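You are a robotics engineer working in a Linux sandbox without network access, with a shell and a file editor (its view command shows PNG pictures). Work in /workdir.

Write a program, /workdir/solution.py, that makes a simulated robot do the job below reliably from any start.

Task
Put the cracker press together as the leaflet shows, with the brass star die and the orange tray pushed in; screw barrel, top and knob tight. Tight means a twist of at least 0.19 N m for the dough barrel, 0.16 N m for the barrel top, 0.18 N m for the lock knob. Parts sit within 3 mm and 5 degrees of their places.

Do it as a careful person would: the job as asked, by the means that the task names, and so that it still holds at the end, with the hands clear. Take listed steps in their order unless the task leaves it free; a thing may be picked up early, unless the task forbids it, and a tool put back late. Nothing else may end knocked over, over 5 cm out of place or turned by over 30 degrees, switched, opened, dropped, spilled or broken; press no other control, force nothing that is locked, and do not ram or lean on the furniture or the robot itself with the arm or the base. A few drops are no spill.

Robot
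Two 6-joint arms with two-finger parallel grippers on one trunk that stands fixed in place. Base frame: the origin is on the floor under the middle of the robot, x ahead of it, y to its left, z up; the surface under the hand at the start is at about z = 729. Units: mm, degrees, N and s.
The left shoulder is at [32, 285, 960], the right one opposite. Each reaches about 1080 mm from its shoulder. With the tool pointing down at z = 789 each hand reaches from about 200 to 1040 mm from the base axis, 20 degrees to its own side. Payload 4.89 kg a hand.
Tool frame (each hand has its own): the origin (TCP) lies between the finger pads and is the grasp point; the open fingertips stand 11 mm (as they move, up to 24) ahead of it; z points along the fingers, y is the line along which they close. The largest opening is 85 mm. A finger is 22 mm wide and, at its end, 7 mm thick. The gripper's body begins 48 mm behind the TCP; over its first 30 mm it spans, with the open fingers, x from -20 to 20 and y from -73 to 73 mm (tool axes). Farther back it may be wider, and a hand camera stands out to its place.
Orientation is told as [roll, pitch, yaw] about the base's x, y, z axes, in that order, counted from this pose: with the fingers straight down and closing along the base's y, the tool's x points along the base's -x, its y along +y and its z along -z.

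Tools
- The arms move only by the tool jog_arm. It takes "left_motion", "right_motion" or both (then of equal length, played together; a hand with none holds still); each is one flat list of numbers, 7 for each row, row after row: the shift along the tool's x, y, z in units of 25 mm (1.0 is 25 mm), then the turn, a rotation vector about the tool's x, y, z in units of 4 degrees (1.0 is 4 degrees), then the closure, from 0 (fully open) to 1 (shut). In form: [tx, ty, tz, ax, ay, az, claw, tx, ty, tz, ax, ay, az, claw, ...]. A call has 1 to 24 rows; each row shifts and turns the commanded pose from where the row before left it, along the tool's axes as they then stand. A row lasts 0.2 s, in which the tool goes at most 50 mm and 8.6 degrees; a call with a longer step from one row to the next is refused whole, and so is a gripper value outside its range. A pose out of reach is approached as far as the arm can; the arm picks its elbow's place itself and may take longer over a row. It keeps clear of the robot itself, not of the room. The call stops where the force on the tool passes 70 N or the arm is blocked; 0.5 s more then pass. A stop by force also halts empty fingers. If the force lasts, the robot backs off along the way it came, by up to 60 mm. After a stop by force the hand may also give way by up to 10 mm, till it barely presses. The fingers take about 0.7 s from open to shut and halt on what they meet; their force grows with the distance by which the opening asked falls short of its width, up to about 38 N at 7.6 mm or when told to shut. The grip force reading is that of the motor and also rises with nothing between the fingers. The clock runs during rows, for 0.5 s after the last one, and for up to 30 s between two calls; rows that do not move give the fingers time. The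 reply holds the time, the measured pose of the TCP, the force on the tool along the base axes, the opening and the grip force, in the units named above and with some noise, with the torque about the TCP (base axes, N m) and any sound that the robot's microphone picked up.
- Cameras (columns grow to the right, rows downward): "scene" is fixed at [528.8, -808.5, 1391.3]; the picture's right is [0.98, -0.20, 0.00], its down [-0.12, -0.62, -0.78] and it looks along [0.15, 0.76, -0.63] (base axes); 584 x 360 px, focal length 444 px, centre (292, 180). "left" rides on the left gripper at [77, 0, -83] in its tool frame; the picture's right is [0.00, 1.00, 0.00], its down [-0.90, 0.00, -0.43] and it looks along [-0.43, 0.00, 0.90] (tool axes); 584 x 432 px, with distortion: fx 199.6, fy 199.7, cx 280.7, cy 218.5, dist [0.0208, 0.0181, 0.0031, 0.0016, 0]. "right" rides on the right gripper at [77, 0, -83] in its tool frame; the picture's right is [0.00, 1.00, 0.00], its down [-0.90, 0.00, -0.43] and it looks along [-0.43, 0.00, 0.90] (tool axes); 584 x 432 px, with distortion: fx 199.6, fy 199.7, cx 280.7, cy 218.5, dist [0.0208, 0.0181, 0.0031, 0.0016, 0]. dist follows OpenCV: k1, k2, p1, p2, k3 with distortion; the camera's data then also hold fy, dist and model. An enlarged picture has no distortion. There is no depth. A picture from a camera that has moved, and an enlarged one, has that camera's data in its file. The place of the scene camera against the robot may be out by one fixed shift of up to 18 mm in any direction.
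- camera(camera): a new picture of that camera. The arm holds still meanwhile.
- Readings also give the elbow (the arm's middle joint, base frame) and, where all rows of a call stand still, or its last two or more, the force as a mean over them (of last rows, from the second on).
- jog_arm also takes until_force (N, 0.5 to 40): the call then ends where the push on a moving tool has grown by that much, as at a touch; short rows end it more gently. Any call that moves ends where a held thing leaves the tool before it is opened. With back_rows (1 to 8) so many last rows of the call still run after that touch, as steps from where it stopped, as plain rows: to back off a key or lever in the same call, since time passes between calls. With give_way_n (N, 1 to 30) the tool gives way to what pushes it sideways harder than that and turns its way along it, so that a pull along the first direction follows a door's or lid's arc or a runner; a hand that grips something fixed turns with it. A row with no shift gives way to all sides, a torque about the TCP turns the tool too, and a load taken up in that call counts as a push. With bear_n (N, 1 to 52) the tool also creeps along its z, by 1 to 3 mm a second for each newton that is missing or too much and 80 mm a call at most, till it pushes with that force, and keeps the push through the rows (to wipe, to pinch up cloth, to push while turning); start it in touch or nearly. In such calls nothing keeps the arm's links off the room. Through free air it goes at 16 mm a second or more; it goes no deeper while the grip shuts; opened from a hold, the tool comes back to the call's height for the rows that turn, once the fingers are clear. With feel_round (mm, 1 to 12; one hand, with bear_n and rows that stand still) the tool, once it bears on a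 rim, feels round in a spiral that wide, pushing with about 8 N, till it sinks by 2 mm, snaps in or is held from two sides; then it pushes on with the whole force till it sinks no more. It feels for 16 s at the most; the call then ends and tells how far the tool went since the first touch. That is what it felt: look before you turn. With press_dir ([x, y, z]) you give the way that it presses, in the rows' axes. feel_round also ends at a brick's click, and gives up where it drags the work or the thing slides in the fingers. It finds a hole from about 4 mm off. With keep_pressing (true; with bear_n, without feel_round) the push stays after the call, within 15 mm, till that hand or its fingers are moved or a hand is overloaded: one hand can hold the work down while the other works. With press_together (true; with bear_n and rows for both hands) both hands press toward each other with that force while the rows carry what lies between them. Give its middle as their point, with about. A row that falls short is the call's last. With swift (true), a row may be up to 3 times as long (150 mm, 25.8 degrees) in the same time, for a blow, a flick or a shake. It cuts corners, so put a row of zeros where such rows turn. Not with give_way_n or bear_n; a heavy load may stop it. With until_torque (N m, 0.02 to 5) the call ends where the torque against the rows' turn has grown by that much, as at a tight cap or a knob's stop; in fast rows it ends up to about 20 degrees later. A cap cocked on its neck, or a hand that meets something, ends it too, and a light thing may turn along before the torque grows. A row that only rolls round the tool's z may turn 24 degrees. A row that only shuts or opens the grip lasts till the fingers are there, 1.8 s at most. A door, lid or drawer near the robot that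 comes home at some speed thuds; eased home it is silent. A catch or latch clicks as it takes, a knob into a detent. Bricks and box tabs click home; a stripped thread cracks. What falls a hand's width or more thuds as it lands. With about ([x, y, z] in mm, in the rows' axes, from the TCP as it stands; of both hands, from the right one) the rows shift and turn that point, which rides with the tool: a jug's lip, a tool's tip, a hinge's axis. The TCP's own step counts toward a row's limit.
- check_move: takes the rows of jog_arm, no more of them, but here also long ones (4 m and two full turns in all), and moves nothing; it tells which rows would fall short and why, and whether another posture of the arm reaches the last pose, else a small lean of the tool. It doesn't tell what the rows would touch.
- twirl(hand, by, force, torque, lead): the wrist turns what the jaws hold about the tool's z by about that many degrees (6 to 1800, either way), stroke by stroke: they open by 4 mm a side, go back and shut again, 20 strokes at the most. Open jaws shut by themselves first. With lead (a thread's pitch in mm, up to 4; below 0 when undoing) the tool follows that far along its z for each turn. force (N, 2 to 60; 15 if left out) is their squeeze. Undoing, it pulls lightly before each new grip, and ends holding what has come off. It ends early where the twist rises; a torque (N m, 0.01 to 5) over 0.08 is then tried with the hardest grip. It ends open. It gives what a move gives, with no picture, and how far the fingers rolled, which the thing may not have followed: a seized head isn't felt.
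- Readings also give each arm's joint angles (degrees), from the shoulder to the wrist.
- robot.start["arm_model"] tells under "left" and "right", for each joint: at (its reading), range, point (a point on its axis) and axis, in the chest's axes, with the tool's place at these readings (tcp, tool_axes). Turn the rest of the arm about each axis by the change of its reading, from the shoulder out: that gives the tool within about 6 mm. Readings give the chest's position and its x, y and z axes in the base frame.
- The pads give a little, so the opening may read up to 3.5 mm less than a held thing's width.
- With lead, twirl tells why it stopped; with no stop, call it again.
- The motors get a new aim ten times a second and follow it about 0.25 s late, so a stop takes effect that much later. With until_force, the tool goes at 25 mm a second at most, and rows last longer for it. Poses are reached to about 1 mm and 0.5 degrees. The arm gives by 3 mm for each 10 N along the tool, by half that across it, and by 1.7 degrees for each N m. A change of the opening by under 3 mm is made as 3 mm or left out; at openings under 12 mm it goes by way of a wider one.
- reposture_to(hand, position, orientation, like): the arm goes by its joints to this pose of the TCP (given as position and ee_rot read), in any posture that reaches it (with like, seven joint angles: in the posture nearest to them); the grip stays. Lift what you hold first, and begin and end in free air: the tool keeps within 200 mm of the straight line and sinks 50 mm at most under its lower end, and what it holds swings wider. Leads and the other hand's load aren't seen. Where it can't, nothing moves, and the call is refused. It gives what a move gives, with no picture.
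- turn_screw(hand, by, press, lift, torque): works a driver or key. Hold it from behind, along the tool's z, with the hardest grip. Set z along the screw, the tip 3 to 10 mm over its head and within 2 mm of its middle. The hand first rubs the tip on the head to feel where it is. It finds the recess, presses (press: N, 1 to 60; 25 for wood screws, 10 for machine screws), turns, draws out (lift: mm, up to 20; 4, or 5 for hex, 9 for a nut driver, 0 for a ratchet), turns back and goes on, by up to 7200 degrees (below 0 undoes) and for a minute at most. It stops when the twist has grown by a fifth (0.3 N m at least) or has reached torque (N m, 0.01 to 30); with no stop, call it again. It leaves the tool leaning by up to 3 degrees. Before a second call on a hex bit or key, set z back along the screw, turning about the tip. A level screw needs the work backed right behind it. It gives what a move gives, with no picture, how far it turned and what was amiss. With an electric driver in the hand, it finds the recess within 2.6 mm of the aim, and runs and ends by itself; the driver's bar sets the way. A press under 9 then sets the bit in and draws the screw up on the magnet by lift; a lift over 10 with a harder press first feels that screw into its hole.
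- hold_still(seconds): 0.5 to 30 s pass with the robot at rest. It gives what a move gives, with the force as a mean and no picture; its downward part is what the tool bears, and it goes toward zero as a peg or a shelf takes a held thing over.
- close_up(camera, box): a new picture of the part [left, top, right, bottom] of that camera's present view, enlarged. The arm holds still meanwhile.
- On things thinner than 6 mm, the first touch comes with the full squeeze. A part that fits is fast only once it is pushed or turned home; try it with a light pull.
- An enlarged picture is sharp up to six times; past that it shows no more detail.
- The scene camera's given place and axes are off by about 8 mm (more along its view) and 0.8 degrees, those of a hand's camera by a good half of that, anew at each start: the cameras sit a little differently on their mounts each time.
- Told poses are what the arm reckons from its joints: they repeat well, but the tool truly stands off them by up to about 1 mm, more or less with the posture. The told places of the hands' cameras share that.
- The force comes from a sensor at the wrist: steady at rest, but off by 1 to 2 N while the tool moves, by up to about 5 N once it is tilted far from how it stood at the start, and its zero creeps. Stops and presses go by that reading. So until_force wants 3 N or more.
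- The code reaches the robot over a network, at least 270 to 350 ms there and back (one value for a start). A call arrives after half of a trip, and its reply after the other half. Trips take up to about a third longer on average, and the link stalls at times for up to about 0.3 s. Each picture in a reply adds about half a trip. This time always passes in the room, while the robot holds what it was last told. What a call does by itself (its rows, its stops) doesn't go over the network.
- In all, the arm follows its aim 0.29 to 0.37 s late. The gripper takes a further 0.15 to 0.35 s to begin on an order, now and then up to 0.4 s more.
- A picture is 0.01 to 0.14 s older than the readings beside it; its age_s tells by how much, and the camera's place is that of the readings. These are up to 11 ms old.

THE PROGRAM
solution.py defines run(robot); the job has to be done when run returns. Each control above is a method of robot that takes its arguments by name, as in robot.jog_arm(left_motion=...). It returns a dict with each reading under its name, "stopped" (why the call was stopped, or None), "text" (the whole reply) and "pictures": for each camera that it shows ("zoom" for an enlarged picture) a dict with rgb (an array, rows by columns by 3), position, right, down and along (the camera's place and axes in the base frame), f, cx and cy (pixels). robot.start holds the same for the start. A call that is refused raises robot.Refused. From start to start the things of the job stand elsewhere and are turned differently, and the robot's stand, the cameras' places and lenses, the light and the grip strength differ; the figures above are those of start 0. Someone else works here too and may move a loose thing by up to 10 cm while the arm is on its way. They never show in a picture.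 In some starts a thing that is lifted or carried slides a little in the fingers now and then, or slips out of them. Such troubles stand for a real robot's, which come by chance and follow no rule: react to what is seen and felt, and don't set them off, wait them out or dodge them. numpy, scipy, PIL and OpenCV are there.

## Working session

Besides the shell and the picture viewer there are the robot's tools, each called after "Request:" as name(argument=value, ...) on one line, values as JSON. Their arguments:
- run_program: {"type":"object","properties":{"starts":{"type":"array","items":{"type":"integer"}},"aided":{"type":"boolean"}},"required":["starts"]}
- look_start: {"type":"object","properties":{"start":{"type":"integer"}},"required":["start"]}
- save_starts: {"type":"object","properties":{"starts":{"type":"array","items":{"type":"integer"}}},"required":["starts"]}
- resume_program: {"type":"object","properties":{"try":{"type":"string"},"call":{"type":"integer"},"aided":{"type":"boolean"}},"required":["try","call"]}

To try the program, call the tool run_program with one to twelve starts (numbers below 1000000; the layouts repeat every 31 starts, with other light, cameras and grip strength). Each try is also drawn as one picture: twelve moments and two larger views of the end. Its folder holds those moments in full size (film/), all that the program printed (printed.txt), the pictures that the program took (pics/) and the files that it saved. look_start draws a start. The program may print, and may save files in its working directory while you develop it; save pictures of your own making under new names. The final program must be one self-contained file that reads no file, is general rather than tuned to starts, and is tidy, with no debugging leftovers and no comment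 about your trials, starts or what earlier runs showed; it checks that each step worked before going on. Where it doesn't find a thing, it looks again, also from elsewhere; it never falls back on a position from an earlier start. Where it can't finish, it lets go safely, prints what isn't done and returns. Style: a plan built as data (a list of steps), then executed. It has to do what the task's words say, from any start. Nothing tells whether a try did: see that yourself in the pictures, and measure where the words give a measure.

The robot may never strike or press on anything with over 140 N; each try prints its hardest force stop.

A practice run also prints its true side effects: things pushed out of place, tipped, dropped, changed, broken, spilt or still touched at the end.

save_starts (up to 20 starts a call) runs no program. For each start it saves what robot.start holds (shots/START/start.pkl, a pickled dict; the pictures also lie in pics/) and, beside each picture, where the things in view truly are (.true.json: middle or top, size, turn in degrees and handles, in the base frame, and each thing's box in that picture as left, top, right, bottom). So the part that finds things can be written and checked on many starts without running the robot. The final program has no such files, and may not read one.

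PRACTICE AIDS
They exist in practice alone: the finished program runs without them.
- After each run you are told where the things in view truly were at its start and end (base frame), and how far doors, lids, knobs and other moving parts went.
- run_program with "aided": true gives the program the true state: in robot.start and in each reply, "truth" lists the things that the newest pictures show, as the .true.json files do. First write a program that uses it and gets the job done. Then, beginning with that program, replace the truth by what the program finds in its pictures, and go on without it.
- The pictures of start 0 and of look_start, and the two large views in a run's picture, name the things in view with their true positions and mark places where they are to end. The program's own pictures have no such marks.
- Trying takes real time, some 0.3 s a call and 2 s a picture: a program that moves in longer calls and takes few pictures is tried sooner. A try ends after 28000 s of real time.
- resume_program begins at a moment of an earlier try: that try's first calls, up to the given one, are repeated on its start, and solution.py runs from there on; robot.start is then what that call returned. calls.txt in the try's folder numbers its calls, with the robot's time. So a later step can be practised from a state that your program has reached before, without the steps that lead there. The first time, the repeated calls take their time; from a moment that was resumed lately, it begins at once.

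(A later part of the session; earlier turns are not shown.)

```bash
cd /workdir && cat src/07*.py src/08*.py
```

```text
# ------------------------------------------------------------------- grips
# A grip is a pose of the tool in a thing's frame.

WIDTHS = {"stand": 64, "tray": 75.5, "star die": 40, "barrel": 44, "plunger": 12, "top": 54, "handle": 24, "knob": 27.5}
THICKNESSES = {"tray": 2.7, "star die": 13, "top": 16, "handle": 16, "knob": 17}
GAP = 13        # by how much the fingers open wider than a thing, or twice that if they come askew
STANDOFF = 50   # from how far the hand goes straight to a thing, and a thing straight down
SHOVE = 45      # how far a thing is pushed that cannot be gripped
LEANING = 47    # the tilt at which a thing that stood on its edge is set down, so that it sinks flat


def grips_at(width, point, pitch, depth, yaw=0):
    """The two grips, camera above and below, that lean by pitch and have a point depth behind the fingertips."""
    grip = pointing_down(point, yaw) @ turn(Y, pitch) @ shift(0, 0, depth - fingertip(width))
    return [grip, grip @ turn(Z, 180)]


def down_to(name, level, pitches, yaws=(0,), at=(0, 0), depth=10, widths=WIDTHS):
    """Grips whose fingers reach to a level of the thing."""
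    a = np.radians(np.abs(pitches))
    heights = level + np.copysign(11 * np.sin(a), np.cos(a)) + depth * np.cos(a)
    return [grip for pitch, z in zip(pitches, heights) for yaw in yaws
            for grip in grips_at(widths[name], (*at, z), pitch, depth, yaw)]


def across(name, level, beyond, pitches):
    """Grips whose fingers cross the thing's axis at a level and reach that far beyond it."""
    return [grip for pitch, a in zip(pitches, np.radians(pitches))
            for grip in grips_at(WIDTHS[name], (0, 0, level), pitch, (beyond - 11 * abs(np.cos(a))) / np.sin(a))]


def edgewise(name, level, pitches, x=0):
    """Grips on both faces of a thing that stands on its edge, whose fingers reach to a level above its axis."""
    return [shift(THICKNESSES[name] / 2 * Z) @ turn(X, -90) @ grip
            for grip in down_to(name, level, pitches, at=(x, 0), widths=THICKNESSES)]


def on_bridge(places, pitches, cants):
    return [turn(X, cant, 75 * Z) @ grip for x, pitch, cant in itertools.product(places, pitches, cants)
            for grip in grips_at(WIDTHS["stand"], (x, 0, 75), pitch, 20)]


STYLES = {
    "stand": on_bridge((0, -40, 40), range(-45, 46, 15), (0, -12, 12)),
    "tray": down_to("tray", 7, (0, -12, 12, -25, 25, -38, 38), (90,), (0, -41)) + down_to("tray", 4, (20, 35), (90,)),
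    "star die": down_to("star die", 5, (0, 12, 24), (0, 20, 40)) + down_to("star die", 2.5, (24, 36), (0, 20, 40)),
    "barrel": (down_to("barrel", 66, (0, 15, 30)) + across("barrel", 54, 18, range(45, 121, 15))
               + across("barrel", 63, 13, (135,))),
    "plunger": down_to("plunger", 84, (0, 15, 30, 45)) + across("plunger", 55, 9, range(45, 136, 15)),
    "top": down_to("top", 2.5, (0, 15, 30, 45)) + down_to("top", 19.5, (135,)),
    "handle": down_to("handle", 3, (0, 15, 30, 45)),
    "knob": down_to("knob", 3, (0, 15, 30, 45)),
}

# Less sure grips, for a thing that lies awkwardly.
MAKESHIFTS = {
    "stand": on_bridge((-40, 40), range(-60, 61, 20), (-22, 22)),
    "tray": [grip for y in (-35, 0) for grip in down_to("tray", 9, range(-45, 46, 15), (90,), (0, y))],
    "star die": (down_to("star die", 6, (0, 24, 36), (10, 40))
                 + down_to("star die", 2, (35, 48), (0, 15, 30, 45), depth=6)
                 + down_to("star die", 11, (132,), (0, 15, 30, 45), depth=6)),
    "barrel": (down_to("barrel", 82, (0, 25, 50)) + across("barrel", 50, 9, range(45, 136, 15))
               + across("barrel", 75, 11, range(45, 136, 15))),
    "plunger": [grip for level in (35, 55, 85) for grip in across("plunger", level, 5.5, range(45, 136, 15))],
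    "top": down_to("top", 7, (0, 20, 40, 60)) + down_to("top", 12, (120, 135, 150)),
    "handle": down_to("handle", 7, (0, 20, 40, 55)) + down_to("handle", 6, (-30, 0, 30), at=(30, 0)),
    "knob": (down_to("knob", 6.5, (0, 20, 35, 50)) + down_to("knob", 2.5, (35, 45, 58), depth=4.5)
             + down_to("knob", 14.5, (122, 135, 145), depth=4.5)),
}

# Grips across a thickness, by which a thing is only taken to a better place.
PINCHES = {
    "tray": [grip for yaw, at in [(0, (0, 56.6))] + [(90, (36.4, y)) for y in (-30, 0, 30)]
             for grip in down_to("tray", 7, range(-45, 46, 15), (yaw,), at, widths=THICKNESSES)],
    "star die": [turn(Z, yaw) @ grip for yaw in (0, 20, 40) for grip in edgewise("star die", 3, (0,))],
    "top": edgewise("top", 13.5, (0,)),
    "handle": [grip for x in (0, -30, 30) for grip in edgewise("handle", 4.5, range(-45, 46, 15), x)],
    "knob": edgewise("knob", -5, (0,)),
}

# For each thing, one row for each style of grip and one column for each turn that leaves the thing as it was.
GRIPS = {name: np.array([[turn(Z, a) @ style for a in range(0, 360, max(SYMMETRY[name], 15))]
                         for style in STYLES[name] + MAKESHIFTS[name] + PINCHES.get(name, [])]) for name in STYLES}
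PINCHING = {name: np.arange(len(GRIPS[name])) >= len(STYLES[name] + MAKESHIFTS[name]) for name in STYLES}

# How the tool may stand to a grip: square, or askew where nothing else reaches a thing.
SQUARE = np.eye(4)
SKEWS = [SQUARE] + [turn(carry(turn(Y, a), X), 22, 15 * Z) for a in range(0, 360, 45)]

Move = collections.namedtuple("Move", "cost arm grip skew width goal", defaults=(None,) * 5)


def widths_of(thing):
    """The width that each style of grip finds."""
    return np.where(PINCHING[thing.name], THICKNESSES.get(thing.name, 0), WIDTHS[thing.name])


def gap_for(skew):
    return GAP if skew is SQUARE else 2 * GAP


def grip_costs(cell, thing, path, ignore=(), skew=SQUARE):
    """For each arm and grip, the cost of holding a thing along a path and of taking or leaving it at the path's end."""
    styles, turns = GRIPS[thing.name].shape[:2]
    grips, widths = GRIPS[thing.name].reshape(-1, 4, 4) @ skew, widths_of(thing).repeat(turns)
    stages = [(pose @ grips, widths) for pose in reversed(path)]
    stages += [(path[-1] @ grips @ shift(0, 0, -back), widths + gap_for(skew)) for back in (0, STANDOFF)]
    costs = np.tile((np.degrees(np.arccos(np.clip(-stages[0][0][:, 2, 2], -1, 1))) / 15) ** 2, (2, 1))
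    if skew is not SQUARE:
        centres, radii = cell.driver.spheres(grips, widths + gap_for(skew))
        straddles = ((thing.shape.distance(centres) - radii).min(1) > 1.5) & (widths + gap_for(skew) < WIDEST)
        costs += np.where(straddles, 40, np.inf)
    for arm, cost in zip(cell.arms, costs):
        cost += 6 * np.maximum(-arm.inward * stages[0][0][:, 1, 2], 0)
        for poses, _ in stages:
            posture = arm.posture(poses)
            fine = posture.fine & (posture.stretch < 0.98) & (np.abs(posture.rolls(poses)) < ROLL_LIMIT - 8)
            cost += np.where(fine, posture.strain / len(stages), np.inf)
        for poses, openings in stages:
            usable = np.isfinite(cost)
            if usable.any():
                room = arm.clearance(poses[usable], openings[usable], [thing, *ignore], parked=True)
                cost[usable] += np.where(room > 1.2, 8 / (np.abs(room) + 1), np.inf)
    costs = costs.reshape(2, styles, turns)
    costs[:, len(STYLES[thing.name]):] += 20
    return costs


def resting_costs(cell, thing, pose, ignore=(), skew=SQUARE):
    """The costs of the grips that take a thing straight up from a pose, or set it straight down there."""
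    return grip_costs(cell, thing, [shift(0, 0, STANDOFF) @ pose, pose], ignore, skew)


def taking_costs(cell, thing, pose, ignore=()):
    """The resting costs with further columns for the skews."""
    return np.concatenate([resting_costs(cell, thing, pose, ignore, skew) for skew in SKEWS], 2)


def best_move(cell, thing, takes, leaves, goal):
    """The cheapest way to take a thing and leave it at a goal, from the costs of the grips at both ends."""
    total = takes.min(2) + leaves.min(2)
    side, style = np.unravel_index(total.argmin(), total.shape)
    grips, leave = GRIPS[thing.name][style], leaves[side, style].argmin()
    skew, take = divmod(takes[side, style].argmin(), len(grips))
    return Move(total.min(), cell.arms[side], grips[take], SKEWS[skew], widths_of(thing)[style],
                goal @ grips[leave] @ inverse(grips[take]))


def stopovers(cell, thing, avoid):
    """For each way to set a thing down, the handiest free place on each board and between them.

    With a point to avoid, only places on the boards and away from that point.
    """
    tilts = [rest for rest in RESTS[thing.name] if 85 < rest < 100]
    tilts += [LEANING] * (thing.name in PINCHES and 60 < tilt(thing.pose) < 120)
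    turns = [turn(Z, yaw) for yaw in range(0, SYMMETRY[thing.name], 30)]
    turns += [turn(Z, yaw) @ turn(X, angle) for angle in tilts for yaw in range(0, 360, 45)]
    left, right = (board.pose @ shift(BOARD.height * Z) for board in cell.boards)
    between = shift((place(right) - place(left)) / 2 - BOARD.height * Z) @ left
    others = np.vstack([carry(other.pose, other.shape.points[::3]) for other in cell.obstacles([thing])])
    for turned, area in itertools.product(turns, [left, right] + [between] * (avoid is None)):
        pose = turned @ shift(-thing.shape.middle)
        pose[2, 3] -= carry(pose, thing.shape.corners)[:, 2].min()
        skin = carry(pose, thing.shape.skin)
        spots = carry(area, [(x, y, 0) for x in range(-60, 61, 20) for y in range(-100, 101, 20)])
        footing = carry(inverse(area), spots[:, None] + skin * (1 if tilt(pose) > 1 else 0.6))
        inside = (BOARD.corners.max(0) - np.abs(footing))[..., :2].min((1, 2))
        near = others[(np.abs(carry(inverse(area), others) - 54 * Z) < (160, 200, 50)).all(1)]
        room = thing.shape.distance(carry(inverse(pose), near - spots[:, None])).min(1, initial=50)
        if avoid is not None:
            room = np.minimum(room, cdist(spots[:, :2], (avoid - skin)[:, :2]).min(1) - 90)
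        reach = np.max([arm.distance(spots) for arm in cell.arms], 0)
        merit = 3 * room + 2 * np.minimum(inside, 40) - np.maximum(reach, 780)
        free = (room > 15) & (inside > 6)
        if free.any():
            yield shift(spots[free][merit[free].argmax()]) @ pose


def onward_cost(takes, leaves):
    """The cost of going on from a stopover: in one grip, with one arm, or anyhow."""
    return min((takes + leaves).min(), 100 + (takes.min(1) + leaves.min(1)).min(), 150 + takes.min())


def best_stopover(cell, thing, takes, leaves=None, avoid=None):
    """The best move to a place on a board; with leaves, its cost includes that of going on from there."""
    moves = [Move(np.inf)]
    for pose in stopovers(cell, thing, avoid) if np.isfinite(takes).any() else ():
        there = resting_costs(cell, thing, pose)
        move = best_move(cell, thing, takes, there, pose)
        onward = there.min() if leaves is None else onward_cost(there.min(2), leaves.min(2))
        onward = 30 if np.isclose(tilt(pose), LEANING) else onward + tilt(pose) / 6
        moves.append(move._replace(cost=move.cost + onward))
    return min(moves, key=lambda move: move.cost)


def obtainable(cell, thing):
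    """For each arm and style of grip, whether a thing can be taken so, where it lies or from a stopover."""
    takes = np.isfinite(taking_costs(cell, thing, thing.pose)).any(2)
    later = [np.isfinite(resting_costs(cell, thing, pose)).any(2) for pose in stopovers(cell, thing, None)]
    return np.any([takes] + [there for there in later if (takes & there).any()], 0)

# ---------------------------------------------------------------- handling


def reach_for(arm, goal):
    """Go straight to a gripping pose, feeling for anything in the way."""
    if arm.glide(goal, 25, until_force=5):
        if length(place(arm.pose) - place(goal)) > 5:
            raise Trouble(f"the {arm.side} hand met something on its way")
        arm.glide(arm.aim @ shift(0, 0, -3))


def take(move, thing):
    """Grip a thing that was just located, after a last look at it; where the fingers have missed it, reach deeper."""
    arm = move.arm
    if not np.isfinite(move.cost):
        raise Trouble(f"there is no way to grip the {thing.name}")
    arm.other.park()
    arm.grip(move.width + gap_for(move.skew))
    arm.travel(thing.pose @ move.grip @ move.skew @ shift(0, 0, -STANDOFF))
    view = arm.photograph(thing.middle, thing.shape.radius + 10)
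    pose, quality = fit(thing, thing.pose, [view], SHIFTING, 3)
    if quality < 0.8 * CREDIBLE or length(place(pose) - place(thing.pose)) > 5:
        raise Trouble(f"the {thing.name} is no longer where it was")
    for earlier in thing.views:
        earlier.doubt = 2
    thing.put(fit(thing, thing.pose, [*thing.views, view], np.minimum(leeway_of(thing), SETTLED), 2.5)[0])
    settle(arm.cell, thing)
    reach_for(arm, thing.pose @ move.grip @ move.skew @ shift(0, 0, 1.5 * (thing.fumbles % 3)))
    thing.fumbles += 1
    arm.clasp(thing, move.width, gap_for(move.skew) - GAP)
    thing.fumbles = 0


def pick_up(move, thing):
    take(move, thing)
    move.arm.load = thing
    thing.put(thing.pose @ move.grip @ move.skew @ inverse(move.grip), move.arm)
    withdraw(move.arm)
    move.arm.glide(shift(0, 0, STANDOFF) @ move.arm.aim, 30)


def let_go(arm):
    if arm.load:
        arm.unload()
    arm.grip(arm.read("width") + GAP)
    arm.glide(arm.aim @ shift(0, 0, -STANDOFF))


def measure_load(arm, views):
    """Note how a thing now sits in the fingers, if the views show it; tells whether they do."""
    thing, hand = arm.load, arm.pose
    pose, quality = fit(thing, thing.pose, views, HELD, 4)
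    if quality < 1.35 * CREDIBLE:
        pivot = (0, 0, fingertip(arm.span) - 8)
        slid = [hand @ turn(Y, angle, pivot) @ shift(0, 0, out) @ thing.offset
                for angle in (0, -12, 12, -25, 25) for out in (0, 7, -7)]
        rival = best_fit(thing, [pose, *slid], views, SLIDING)
        if rival[1] > quality + 0.06:
            pose, quality = rival
    seen = quality > CREDIBLE and abs(angle_between(pose[:3, 2], hand[:3, 1]) - 90) < 3.5
    if seen:
        thing.put(pose, arm)
    return seen


def hand_for(thing, goal):
    """The pose of the hand that brings what it holds to a goal."""
    return spun_like(goal, thing.pose, SYMMETRY[thing.name]) @ inverse(thing.offset)


def set_down(move):
    arm, thing = move.arm, move.arm.load
    arm.travel(shift(0, 0, STANDOFF) @ move.goal @ inverse(thing.offset))
    measure_load(arm, [arm.photograph(thing.middle, thing.shape.radius + 10)])
    hand = hand_for(thing, move.goal)
    if not arm.glide(shift(0, 0, 10) @ hand, 25, until_force=4):
        arm.glide(shift(0, 0, -10) @ hand, 6, until_force=3.5)
    let_go(arm)


def put_back(arm):
    """Set what a hand holds down on a board."""
    thing, grips = arm.load, GRIPS[arm.load.name]
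    unlike = np.abs((thing.offset @ grips - np.eye(4)) * (1, 1, 1, 0.02)).sum((2, 3))
    takes = np.array([np.where((unlike == unlike.min()) & (each is arm), 0, np.inf) for each in arm.cell.arms])
    move = best_stopover(arm.cell, thing, takes)
    if not np.isfinite(move.cost):
        raise Trouble(f"there is no place to set the {thing.name} down")
    set_down(move)


def put_aside(cell, thing, avoid):
    locate(cell, thing)
    settle(cell, thing)
    move = best_stopover(cell, thing, taking_costs(cell, thing, thing.pose), avoid=avoid)
    pick_up(move, thing)
    set_down(move)


def pushed(thing, point, way):
    """The poses that a thing goes through while a point of it is pushed along a way."""
    poses = [thing.pose]
    for contact in point + np.arange(0, SHOVE, 5)[:, None] * way:
        lever = np.cross(Z, contact - carry(poses[-1], thing.shape.middle))
        spin = 5 * lever @ way / (lever @ lever + (thing.shape.radius / 2) ** 2)
        poses.append(shift(5 * way) @ turn(Z, np.degrees(spin), contact) @ poses[-1])
    return np.array(poses)


def ways_to_shove(arm, thing):
    """Pushes that keep a thing off the others and the table's edge: where the hand starts, its way and the outcome."""
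    cell, points = arm.cell, carry(thing.pose, thing.shape.points) - thing.middle
    for bearing, aside in itertools.product(range(0, 360, 20), (0, -0.6, 0.6)):
        way, side = slant(bearing, 90), slant(bearing + 90, 90)
        extent = (points @ side).max()
        met = points[np.abs(points @ side - aside * extent) < 11]
        contact = thing.middle + aside * extent * side + (met @ way).min(initial=0) * way + points[:, 2].min() * Z
        poses = pushed(thing, contact, way)
        skins = carry(poses, thing.shape.skin)
        safe = way[0] > 0 or skins[..., 0].min() > front_of_boards(cell) + 20
        if safe and (extent > 35 or not aside) and cell.clearance(skins, 0, [thing]).min() > -3:
            hands = np.array([pointing_down(contact - 20 * way + (rise + lean / 6) * Z, arm.bearing(contact))
                              @ turn(Y, -lean) @ turn(Z, roll) @ shift(0, 0, -fingertip(0))
                              for rise in (3.5, 11) for lean in (0, 20, 35, 50) for roll in (0, 90)])
            ends = shift((SHOVE + 10) * way) @ hands
            hands = hands[arm.posture(ends).fine & (arm.clearance(ends, 0, [thing]) > 2)]
            for hand in itertools.islice(arm.choices(hands, np.arange(len(hands)), 2, STANDOFF), 1):
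                yield hand, way, poses[-1]


def shove(cell, thing):
    """Push a thing that cannot be gripped, with shut fingers, to where it can or else toward the middle of a board."""
    def cost(pose):
        astray = min(length(carry(pose, thing.shape.middle) - board.middle) for board in cell.boards)
        return min(taking_costs(cell, thing, pose).min(), 150) + astray / 3 + cell.chance.uniform(0, 10)

    for arm in cell.arms:
        arm.park()
        arm.grip(0)
    options = [(arm, *push) for arm in cell.arms for push in ways_to_shove(arm, thing)]
    if not options:
        raise Trouble(f"there is no way to get at the {thing.name}")
    arm, hand, way, outcome = min(options, key=lambda option: cost(option[-1]))
    arm.travel(hand @ shift(0, 0, -STANDOFF))
    reach_for(arm, hand)
    if not arm.glide(shift((SHOVE + 10) * way) @ hand, 15, until_force=5):
        thing.put(outcome)
    arm.glide(arm.aim @ shift(0, 0, -STANDOFF))


# ------------------------------------------------------------------- stand

HEADROOM = 295   # the greatest height at which a hand stands upright over the press
RUNWAY = -134    # where the tray is set down before it is pushed in


def blockers(cell, shape, poses, margin, ignore=()):
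    """The things that a shape would come too near to in any of some poses."""
    backs = np.array([inverse(pose) for pose in poses])
    return [thing for thing in cell.obstacles([cell.stand, *ignore])
            if shape.distance(carry(backs @ thing.pose, thing.shape.points[::3])).min() < margin]


def ways_to_slide(cell, margin):
    """Ways to slide the stand within reach over the bare table, each with its cost; first of all, to leave it."""
    stand, base = cell.stand, cell.stand.shape.solids[0]
    fixed = np.vstack([carry(thing.pose, thing.shape.points) for thing in [*cell.boards, cell.things["leaflet"]]])
    fixed = fixed[fixed[:, 2] < cell.table + 20]
    room = min(base.distance(carry(inverse(stand.pose), fixed)).min() - 1, margin)
    edge = min(front_of_boards(cell) + margin - 35, carry(stand.pose, base.corners)[:, 0].min())
    bearable = 0.984 if cell.things["tray"].carrier is stand else 0.978
    steps = itertools.product(range(-260, 81, 20), range(-120, 121, 10), range(-105, 106, 15))
    for cost, x, y, angle in sorted((np.hypot(x, y) / 10 + abs(angle) / 3, x, y, angle) for x, y, angle in steps):
        over = carry(shift(x, y, HEADROOM) @ turn(Z, angle, stand.middle), place(stand.pose))
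        if cell.nearest_arm(over).posture(pointing_down(over)[None]).stretch < (0.958 if cost else bearable):
            way = [shift(k * x, k * y, 0) @ turn(Z, k * angle, stand.middle) @ stand.pose for k in np.arange(1, 7) / 6]
            if (carry(way[-1], base.corners)[:, 0].min() >= edge
                    and all(base.distance(carry(inverse(pose), fixed)).min() > room for pose in reversed(way))):
                yield cost, way


def plan_slide(cell, margin):
    """The best way, if any, to a place where the press can be put together, and the parts to clear away first."""
    stand, tray = cell.stand, cell.things["tray"]
    now, least, best = stand.pose, np.inf, None
    able = True if tray.pose is None or tray.carrier else obtainable(cell, tray)
    for cost, way in ways_to_slide(cell, margin):
        if cost >= least:
            break
        clutter = blockers(cell, stand.shape, way, 12, cell.boards) if cost else []
        if tray.carrier is not stand:
            clutter += blockers(cell, tray.shape, [way[-1] @ shift(0, RUNWAY, 12)], 18, [tray, *cell.boards])
            stand.put(way[-1])
            strain = grip_costs(cell, tray, filled_in(path_of(cell, tray)), clutter).min(2)
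            stand.put(now)
            cost += np.where(strain < (9 if cost else 17), 40 * (able < np.any(able)), np.inf).min()
        cost += sum(12 if thing.name in FITTINGS else np.inf for thing in clutter)
        if cost < least:
            least, best = cost, (way, clutter)
    return best


def slide_stand(cell, way):
    """Take the stand by its bridge and slide it along a way as far as one grip allows, easing its weight."""
    stand = cell.stand
    takes = grip_costs(cell, stand, [stand.pose])
    moves = [best_move(cell, stand, takes, grip_costs(cell, stand, way[:k + 1]), pose) for k, pose in enumerate(way)
             if angle_between(pose[:3, 0], stand.pose[:3, 0]) < 50]
    move = min(enumerate(moves), key=lambda pair: pair[1].cost - 20 * pair[0])[1]
    take(move, stand)
    easing = {"bear_n": 9, "press_dir": move.arm.pose[2, :3].tolist()}
    move.arm.play([move.arm.aim] * 4, **easing)
    move.arm.glide(move.goal @ inverse(stand.pose) @ move.arm.aim, 30, **easing)
    let_go(move.arm)
    stand.put(move.goal)


def position_stand(cell):
    """See to it that the stand is where the arms can work on it."""
    for _ in range(10):
        locate(cell, cell.stand)
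        best = plan_slide(cell, 10) or plan_slide(cell, 1)
        if not best:
            raise Trouble("there is no place for the stand within reach")
        way, clutter = best
        if clutter:
            put_aside(cell, clutter[0], carry(way[-1], (0, RUNWAY, 0)))
        elif np.allclose(way[-1], cell.stand.pose):
            return cell.appoint_driver()
        else:
            slide_stand(cell, way)
    raise Trouble("the stand does not go where it should")
```

```bash
cd /workdir && cat src/09*.py src/10*.py
```

```text
# ---------------------------------------------------------------- mounting

# What each part is lined up with, its way in as (y, z) in the stand's frame, a height over its seat
# that it cannot come down to while it is caught on a rim, and how its pose may be measured once it is in.
Fitting = collections.namedtuple("Fitting", "base path slack leeway")
FITTINGS = {
    "tray": Fitting("stand", [(RUNWAY, 105), (RUNWAY, 28), (RUNWAY, 12), (-19, 12)], 2.5, FLAT),
    "star die": Fitting("stand", [(0, 130), (0, 104), (0, 88)], 2.1, FREE),
    "barrel": Fitting("stand", [(0, 140), (0, 113), (0, 85.4)], 2.8, FREE),
    "plunger": Fitting("barrel", [(0, 215), (0, 194), (0, 102)], 5, LEVEL),
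    "top": Fitting("barrel", [(0, 255), (0, 242), (0, 173.8)], 3.5, FREE),
    "handle": Fitting("top", [(0, 255), (0, 242), (0, 205.5)], 4, LEVEL),
    "knob": Fitting("top", [(0, 255), (0, 242), (0, 227.5)], 2.8, FREE),
}


def toward_helper(cell):
    """The heading of the handle at which the arm that does not turn the knob can best hold it."""
    helper = cell.driver.other
    return helper.bearing(place(cell.stand.pose)) + 10 * helper.inward


def along_bridge(cell):
    return heading(cell.stand.pose[:3, 0])


def path_of(cell, part):
    """The poses of a part on its way in; the handle is turned like the square shank."""
    frame = cell.stand.pose
    if part.name == "handle":
        shank = spun_like(cell.things["plunger"].pose, turn(Z, toward_helper(cell)), 90)
        frame = shift(place(frame)) @ turn(Z, heading(shank[:3, 0]))
    return [frame @ shift(0, y, z) for y, z in FITTINGS[part.name].path]


def joint_of(cell, part):
    """The middle and radius of a ball round a part and the top of what it is lined up with."""
    base = cell.things[FITTINGS[part.name].base]
    points = np.vstack([carry(part.pose, part.shape.skin), carry(base.pose, circle(40, base.shape.height - 20))])
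    middle = (points.min(0) + points.max(0)) / 2
    return middle, np.linalg.norm(points - middle, axis=1).max() + 6


def anchor_views(cell, part, views):
    """Tie views to what a part is lined up with, so that the cameras' errors drop out between the two."""
    base = cell.things[FITTINGS[part.name].base]
    for view in views[1:]:
        view.doubt = 2
    pose, quality = fit(base, base.pose, views, SHIFTING, 4, 0.12)
    if quality < 0.8 * CREDIBLE:
        raise Trouble("the stand is no longer where it was")
    cell.stand.put(shift(place(pose) - place(base.pose)) @ cell.stand.pose)
    for view in views:
        view.anchor()


def sight(arm):
    """Measure the part in a hand against the press, from both hands' cameras; tells whether it was seen."""
    views = [camera.photograph(*joint_of(arm.cell, arm.load)) for camera in (arm, arm.other)]
    anchor_views(arm.cell, arm.load, views)
    return measure_load(arm, views)


def watch(arm, path):
    """Bring the other hand's camera to where it sees past this hand's fingers and is out of the way of its path."""
    point, claimed = place(path[1]), filled_in([hand_for(arm.load, pose) for pose in path])
    bearings = arm.other.bearing(point) + arm.other.inward * np.arange(-20, 51, 10)
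    awkward = np.abs(np.abs(wrap(bearings - heading(arm.pose[:3, 1]), 180)) - 40)
    bearing = bearings[np.argmin(awkward + arm.cell.chance.uniform(0, 15, len(bearings)))]
    arm.other.face(point, slant(bearing, 65), 290, room=50, claimed=claimed)


def is_at(part, goal):
    """Whether a part is where it would be if it sat at a goal; of the tray, the bridge lets less be seen."""
    error = motion(spun_like(goal, part.pose, 1 if part.name == "star die" else SYMMETRY[part.name]), part.pose)
    return (length(error[:2]) < (3.5 if part.name == "tray" else 2.5) and abs(error[2]) < FITTINGS[part.name].slack
            and length(error[3:] * (1, 1, 0.4)) < 4.5)


def lower(arm, goal):
    """Lower a part onto its seat, feeling for the opening where it meets a rim; tells whether it went straight in."""
    def height():
        return arm.load.pose[2, 3] - goal[2, 3]

    pressing = {"bear_n": 6, "press_dir": (-arm.pose[2, :3]).tolist()}
    for again in range(3):
        arm.glide(shift(0, 0, -height() - 3) @ arm.aim, 9, until_force=4)
        arm.play([arm.aim] * 5, **pressing)
        if height() < FITTINGS[arm.load.name].slack:
            return not again
        arm.play([arm.aim] * 3, feel_round=3, **pressing)
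    return False


def slide_in(arm, runway, goal):
    """Set the tray's nose on the stand's base, feel for the gap between the rails and push it in up to the stop."""
    arm.glide(shift(0, 0, -2) @ hand_for(arm.load, runway), 8, until_force=3)
    start, way = shift(0, 0, 1) @ arm.aim, unit(place(goal) - place(runway))
    for aside in 0, -1.2, 1.2, -2.4, 2.4, -3.6, 3.6:
        arm.glide(shift(aside * np.cross(Z, way)) @ start, 15)
        if not arm.glide(shift(18 * way) @ arm.aim, 6, until_force=4):
            rest = (place(goal) - place(arm.load.pose)) @ way
            return (arm.glide(shift((rest - 8) * way) @ arm.aim, 25, until_force=8)
                    or arm.glide(shift(13 * way) @ arm.aim, 6, until_force=5))
    return False


def insert(move):
    """Bring the part in hand to its place on the press and leave it there."""
    arm, cell, part = move.arm, move.arm.cell, move.arm.load
    path = path_of(cell, part)
    arm.travel(path[0] @ inverse(path[-1]) @ move.goal @ inverse(part.offset))
    watch(arm, path)
    sight(arm)
    for _ in range(3):
        arm.glide(hand_for(part, path_of(cell, part)[1]), 25, until_force=6)
        if not sight(arm) or length(place(part.offset @ move.grip)) > 7:
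            raise Trouble(f"the {part.name} has slid in the fingers")
        path = path_of(cell, part)
        arm.glide(shift(0, 0, -6) @ hand_for(part, path[1]), 15)
        felt_home = (slide_in if part.name == "tray" else lower)(arm, *path[2:])
        if not (felt_home and is_at(part, path[-1])):
            sight(arm)
        if is_at(part, path_of(cell, part)[-1]):
            return let_go(arm)
        withdraw(arm)
    raise Trouble(f"the {part.name} does not go in")


def withdraw(arm):
    """Take the part in hand back out of the press, if it is in it."""
    path = [place(pose) for pose in path_of(arm.cell, arm.load)]
    for outer, inner in reversed(list(zip(path[1:], path[2:]))):
        way, along = outer - place(arm.load.pose), unit(outer - inner)
        if 0 < way @ along < length(outer - inner) + 8 and length(np.cross(way, along)) < 15:
            arm.glide(shift(way @ along * along) @ arm.aim, 25, until_force=15)


def confirm(cell, part, goal):
    """Look at a part from two sides and note that it is on the press, if it sits at a pose in the stand's frame."""
    part.put(spun_like(cell.stand.pose @ goal, part.pose, SYMMETRY[part.name]))
    middle, radius = joint_of(cell, part)
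    views = look_round(cell.nearest_arm(middle), middle, radius, 220 + radius, [(-40, 50), (40, 50)])
    anchor_views(cell, part, views)
    pose, quality = fit(part, part.pose, views, FITTINGS[part.name].leeway, 4, 0.15)
    part.put(pose)
    if quality < 0.7 * CREDIBLE or not is_at(part, cell.stand.pose @ goal):
        raise Trouble(f"the {part.name} does not sit in its place")
    part.put(spun_like(cell.stand.pose @ goal, pose, 1), cell.stand)


def fetch(cell, part):
    """Pick a part up in a grip that can mount it, first setting it down anew where no such grip can be had."""
    path = path_of(cell, part)
    for _ in range(6):
        settle(cell, part)
        leaves = grip_costs(cell, part, filled_in(path))
        leaves[:, PINCHING[part.name]] = np.inf
        move = best_move(cell, part, resting_costs(cell, part, part.pose), leaves, path[-1])
        detour = best_stopover(cell, part, taking_costs(cell, part, part.pose), leaves) if move.cost > 40 else move
        if detour.cost + 25 > move.cost:
            pick_up(move, part)
            return move
        if np.isfinite(detour.cost):
            pick_up(detour, part)
            set_down(detour)
        else:
            shove(cell, part)
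        locate(cell, part)
    raise Trouble(f"the {part.name} cannot be brought into a fitting grip")


def mount(cell, name):
    part = cell.things[name]
    position_stand(cell)
    locate(cell, part)
    if not is_at(part, path_of(cell, part)[-1]):
        insert(fetch(cell, part))
    confirm(cell, part, inverse(cell.stand.pose) @ path_of(cell, part)[-1])


def recheck(cell, name):
    """See that a loose part has stayed in its place, and mount it anew if it has not."""
    position_stand(cell)
    try:
        confirm(cell, cell.things[name], shift(0, *FITTINGS[name].path[-1]))
    except Trouble:
        mount(cell, name)


def find_shank(cell):
    """Measure how the plunger's square shank is turned."""
    plunger = cell.things["plunger"]
    position_stand(cell)
    shank = carry(plunger.pose, (0, 0, 111))
    views = look_round(cell.nearest_arm(shank), shank, 30, 200, [(-35, 60), (0, 60), (35, 60)])
    pose, quality = best_fit(plunger, [plunger.pose @ turn(Z, a) for a in range(0, 90, 15)], views, LEVEL, 2, 0.1)
    if quality < 0.8 * CREDIBLE:
        raise Trouble("the plunger's shank is not to be seen")
    plunger.put(spun_like(plunger.pose, pose, 1), cell.stand)


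# ---------------------------------------------------------------- screwing

# For each screwed part: the twist that counts as tight and the one to aim for, the least and the greatest
# angle to turn it on by, its height when it is tight, and the height of the fingertips that turn it.
Thread = collections.namedtuple("Thread", "tight aim steps height tips")
THREADS = {
    "barrel": Thread(0.19, 0.29, (2.5, 10), 81.4, 146),
    "top": Thread(0.16, 0.4, (1.2, 1.4), 169.4, 172),
    "knob": Thread(0.18, 0.42, (8, 10), 221.4, 225.5),
}


class Wrench:
    """A hand that stands on the press's axis and turns one of its parts; turns and twists count clockwise."""

    def __init__(self, cell, part):
        position_stand(cell)
        self.part, self.arm = part, cell.driver
        self.opening = WIDTHS[part.name] + GAP
        self.arm.other.park()
        self.arm.grip(self.opening)
        height = THREADS[part.name].tips + fingertip(WIDTHS[part.name])
        self.centre = carry(cell.stand.pose, height * Z)
        self.arm.travel(shift(0, 0, 45) @ self.upright(70))
        views = [self.arm.photograph(part.middle, part.shape.radius + 10)]
        self.arm.spin(-180)
        views.append(self.arm.photograph(part.middle, part.shape.radius + 10))
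        pose, quality = fit(part, part.pose, views, SHIFTING, 3)
        if quality < 0.8 * CREDIBLE:
            raise Trouble(f"the {part.name} is no longer where it was")
        self.centre[:2] = carry(pose, part.shape.middle)[:2]
        reach_for(self.arm, self.upright(-110))
        self.zero = 0

    def upright(self, roll):
        pose = pointing_down(self.centre)
        return pose @ turn(Z, roll - self.arm.roll(pose))

    def leeway(self):
        return 160 - self.arm.roll(self.arm.aim)

    def regrip(self, roll=-160):
        arm = self.arm
        arm.grip(self.opening)
        arm.spin(roll - arm.roll(arm.aim))
        arm.glide(self.upright(roll))
        self.zero += self.twist()
        arm.clasp(self.part, WIDTHS[self.part.name])

    def lift(self):
        """Take a fresh grip with room to turn both ways, and take the part's weight."""
        self.regrip(-40)
        self.arm.glide(shift(0, 0, 2.5) @ self.arm.aim, 10)

    def twist(self, angle=0):
        """Turn on by an angle and feel the twist that then stands."""
        self.arm.play([self.arm.aim @ turn(Z, share * angle) for share in (0.3, 0.7, 1, 1, 1)])
        return self.arm.read("torque")[2] - self.zero

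    def run_down(self):
        """Turn the part, stroke by stroke, until it begins to resist."""
        self.regrip()
        for _ in range(16):
            stopped = self.arm.spin(self.leeway(), 15, bear_n=4, until_torque=0.1)
            if stopped and any(self.twist(5) > 0.08 for _ in range(7) if self.leeway() > 0):
                return
            if self.leeway() < 40:
                self.regrip()
        raise Trouble(f"the thread of the {self.part.name} does not take")

    def draw_up(self):
        """Tighten the part until, in a fresh grip, it at once resists with well over the twist that counts as tight."""
        thread = THREADS[self.part.name]
        for fresh in range(4):
            self.regrip()
            twists = [self.twist(2.5)]
            while len(twists) < 20 and twists[-1] < thread.aim:
                twists.append(self.twist(np.clip(33 * (thread.tight + 0.1 - max(twists)), *thread.steps)))
            if fresh and max(twists) > thread.tight + 0.04:
                return
        raise Trouble(f"the {self.part.name} does not get tight")


def tighten(cell, name):
    wrench = Wrench(cell, cell.things[name])
    wrench.run_down()
    wrench.draw_up()
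    let_go(wrench.arm)
    confirm(cell, wrench.part, shift(0, 0, THREADS[name].height))


def steady_handle(arm):
    """Close a hand loosely round one end of the handle, so that the plunger cannot turn."""
    handle = arm.cell.things["handle"]
    poses = np.array([handle.pose @ turn(Z, end) @ grip for pitch in (70, 64, 58) for end in (0, 180)
                      for grip in grips_at(WIDTHS["handle"], (-42, 0, 8), -pitch, 0)[:1]])
    arm.grip(WIDTHS["handle"] + GAP)
    goal = next(arm.choices(poses, np.arange(len(poses)), 3, STANDOFF), None)
    if goal is None:
        raise Trouble("the free hand cannot get at the handle")
    arm.travel(goal @ shift(0, 0, -STANDOFF))
    reach_for(arm, goal)
    arm.grip(WIDTHS["handle"] + 4)


def turn_handle(cell, wanted, tolerance):
    """Turn the handle by its knob until it has the heading that the function wanted gives."""
    handle = cell.things["handle"]
    for _ in range(5):
        position_stand(cell)
        views = look_round(cell.nearest_arm(handle.middle), handle.middle, 75, 260, [(-40, 35), (40, 35)])
        pose, quality = best_fit(handle, [handle.pose @ turn(Z, a) for a in range(0, 180, 10)], views, LEVEL)
        if quality < CREDIBLE:
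            continue
        handle.put(spun_like(handle.pose, pose, 0.1), cell.stand)
        if abs(wrap(heading(handle.pose[:3, 0]) - wanted(cell), 180)) < tolerance:
            return
        wrench = Wrench(cell, cell.things["knob"])
        wrench.lift()
        wrench.arm.spin(wrap(heading(handle.pose[:3, 0]) - wanted(cell), 180), 3, until_torque=0.12)
        handle.put(handle.pose @ turn(Z, -40 - wrench.arm.roll(wrench.arm.pose)), cell.stand)
        let_go(wrench.arm)
    raise Trouble("the handle does not turn as it should")


def lock_knob(cell):
    """Tighten the knob against the other hand, with the shank in the middle of its play in the handle.

    The plunger turns with the loose knob while it hangs free, and stays behind while it is pressed on the die.
    """
    turn_handle(cell, toward_helper, 25)
    wrench = Wrench(cell, cell.things["knob"])
    arm = wrench.arm
    steady_handle(arm.other)
    wrench.run_down()
    wrench.lift()
    arm.spin(-80, 6)
    arm.spin(10, 2)
    arm.play([arm.aim] * 8, bear_n=8)
    arm.spin(120, 4, bear_n=8, until_torque=0.1)
    wrench.draw_up()
    let_go(arm)
    let_go(arm.other)
    confirm(cell, wrench.part, shift(0, 0, THREADS["knob"].height))

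# -------------------------------------------------------------------- plan

PLAN = [
    ("survey the table", survey),
    ("slide the tray in", mount, "tray"),
    ("lay the star die in the ring", mount, "star die"),
    ("set the barrel on the ring", mount, "barrel"),
    ("screw the barrel tight", tighten, "barrel"),
    ("put the plunger in the barrel", mount, "plunger"),
    ("set the top on the barrel", mount, "top"),
    ("screw the top tight", tighten, "top"),
    ("find how the shank is turned", find_shank),
    ("put the handle on the shank", mount, "handle"),
    ("set the knob on the stud", mount, "knob"),
    ("screw the knob tight", lock_knob),
    ("turn the handle along the bridge", turn_handle, along_bridge, 2),
    ("see that the tray is still in", recheck, "tray"),
]
ATTEMPTS = 10


def free_hands(cell):
    """Set down whatever is held, open the hands and take them away from the work."""
    for arm in sorted(cell.arms, key=lambda arm: arm.load is not None):
        with contextlib.suppress(Trouble, cell.robot.Refused):
            if arm.load:
                withdraw(arm)
                put_back(arm)
        with contextlib.suppress(Trouble, cell.robot.Refused):
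            if not arm.load and cell.clearance(place(arm.pose)[None], 0) < 40:
                let_go(arm)
            arm.park()


def carry_out(cell, title, action, *arguments):
    """Try a step until it has worked, looking the table over when it keeps failing; tells whether it worked."""
    for attempt in range(ATTEMPTS):
        try:
            if attempt % 3 == 2 and action is not survey:
                take_stock(cell)
            action(cell, *arguments)
            return True
        except (Trouble, cell.robot.Refused) as trouble:
            print(f"{title}: {trouble}")
            free_hands(cell)
    return False


def run(robot):
    cell = Cell(robot)
    left = list(itertools.dropwhile(lambda step: carry_out(cell, *step), PLAN))
    free_hands(cell)
    print("Not done: " + "; ".join(step[0] for step in left) if left else "The press is assembled.")
```

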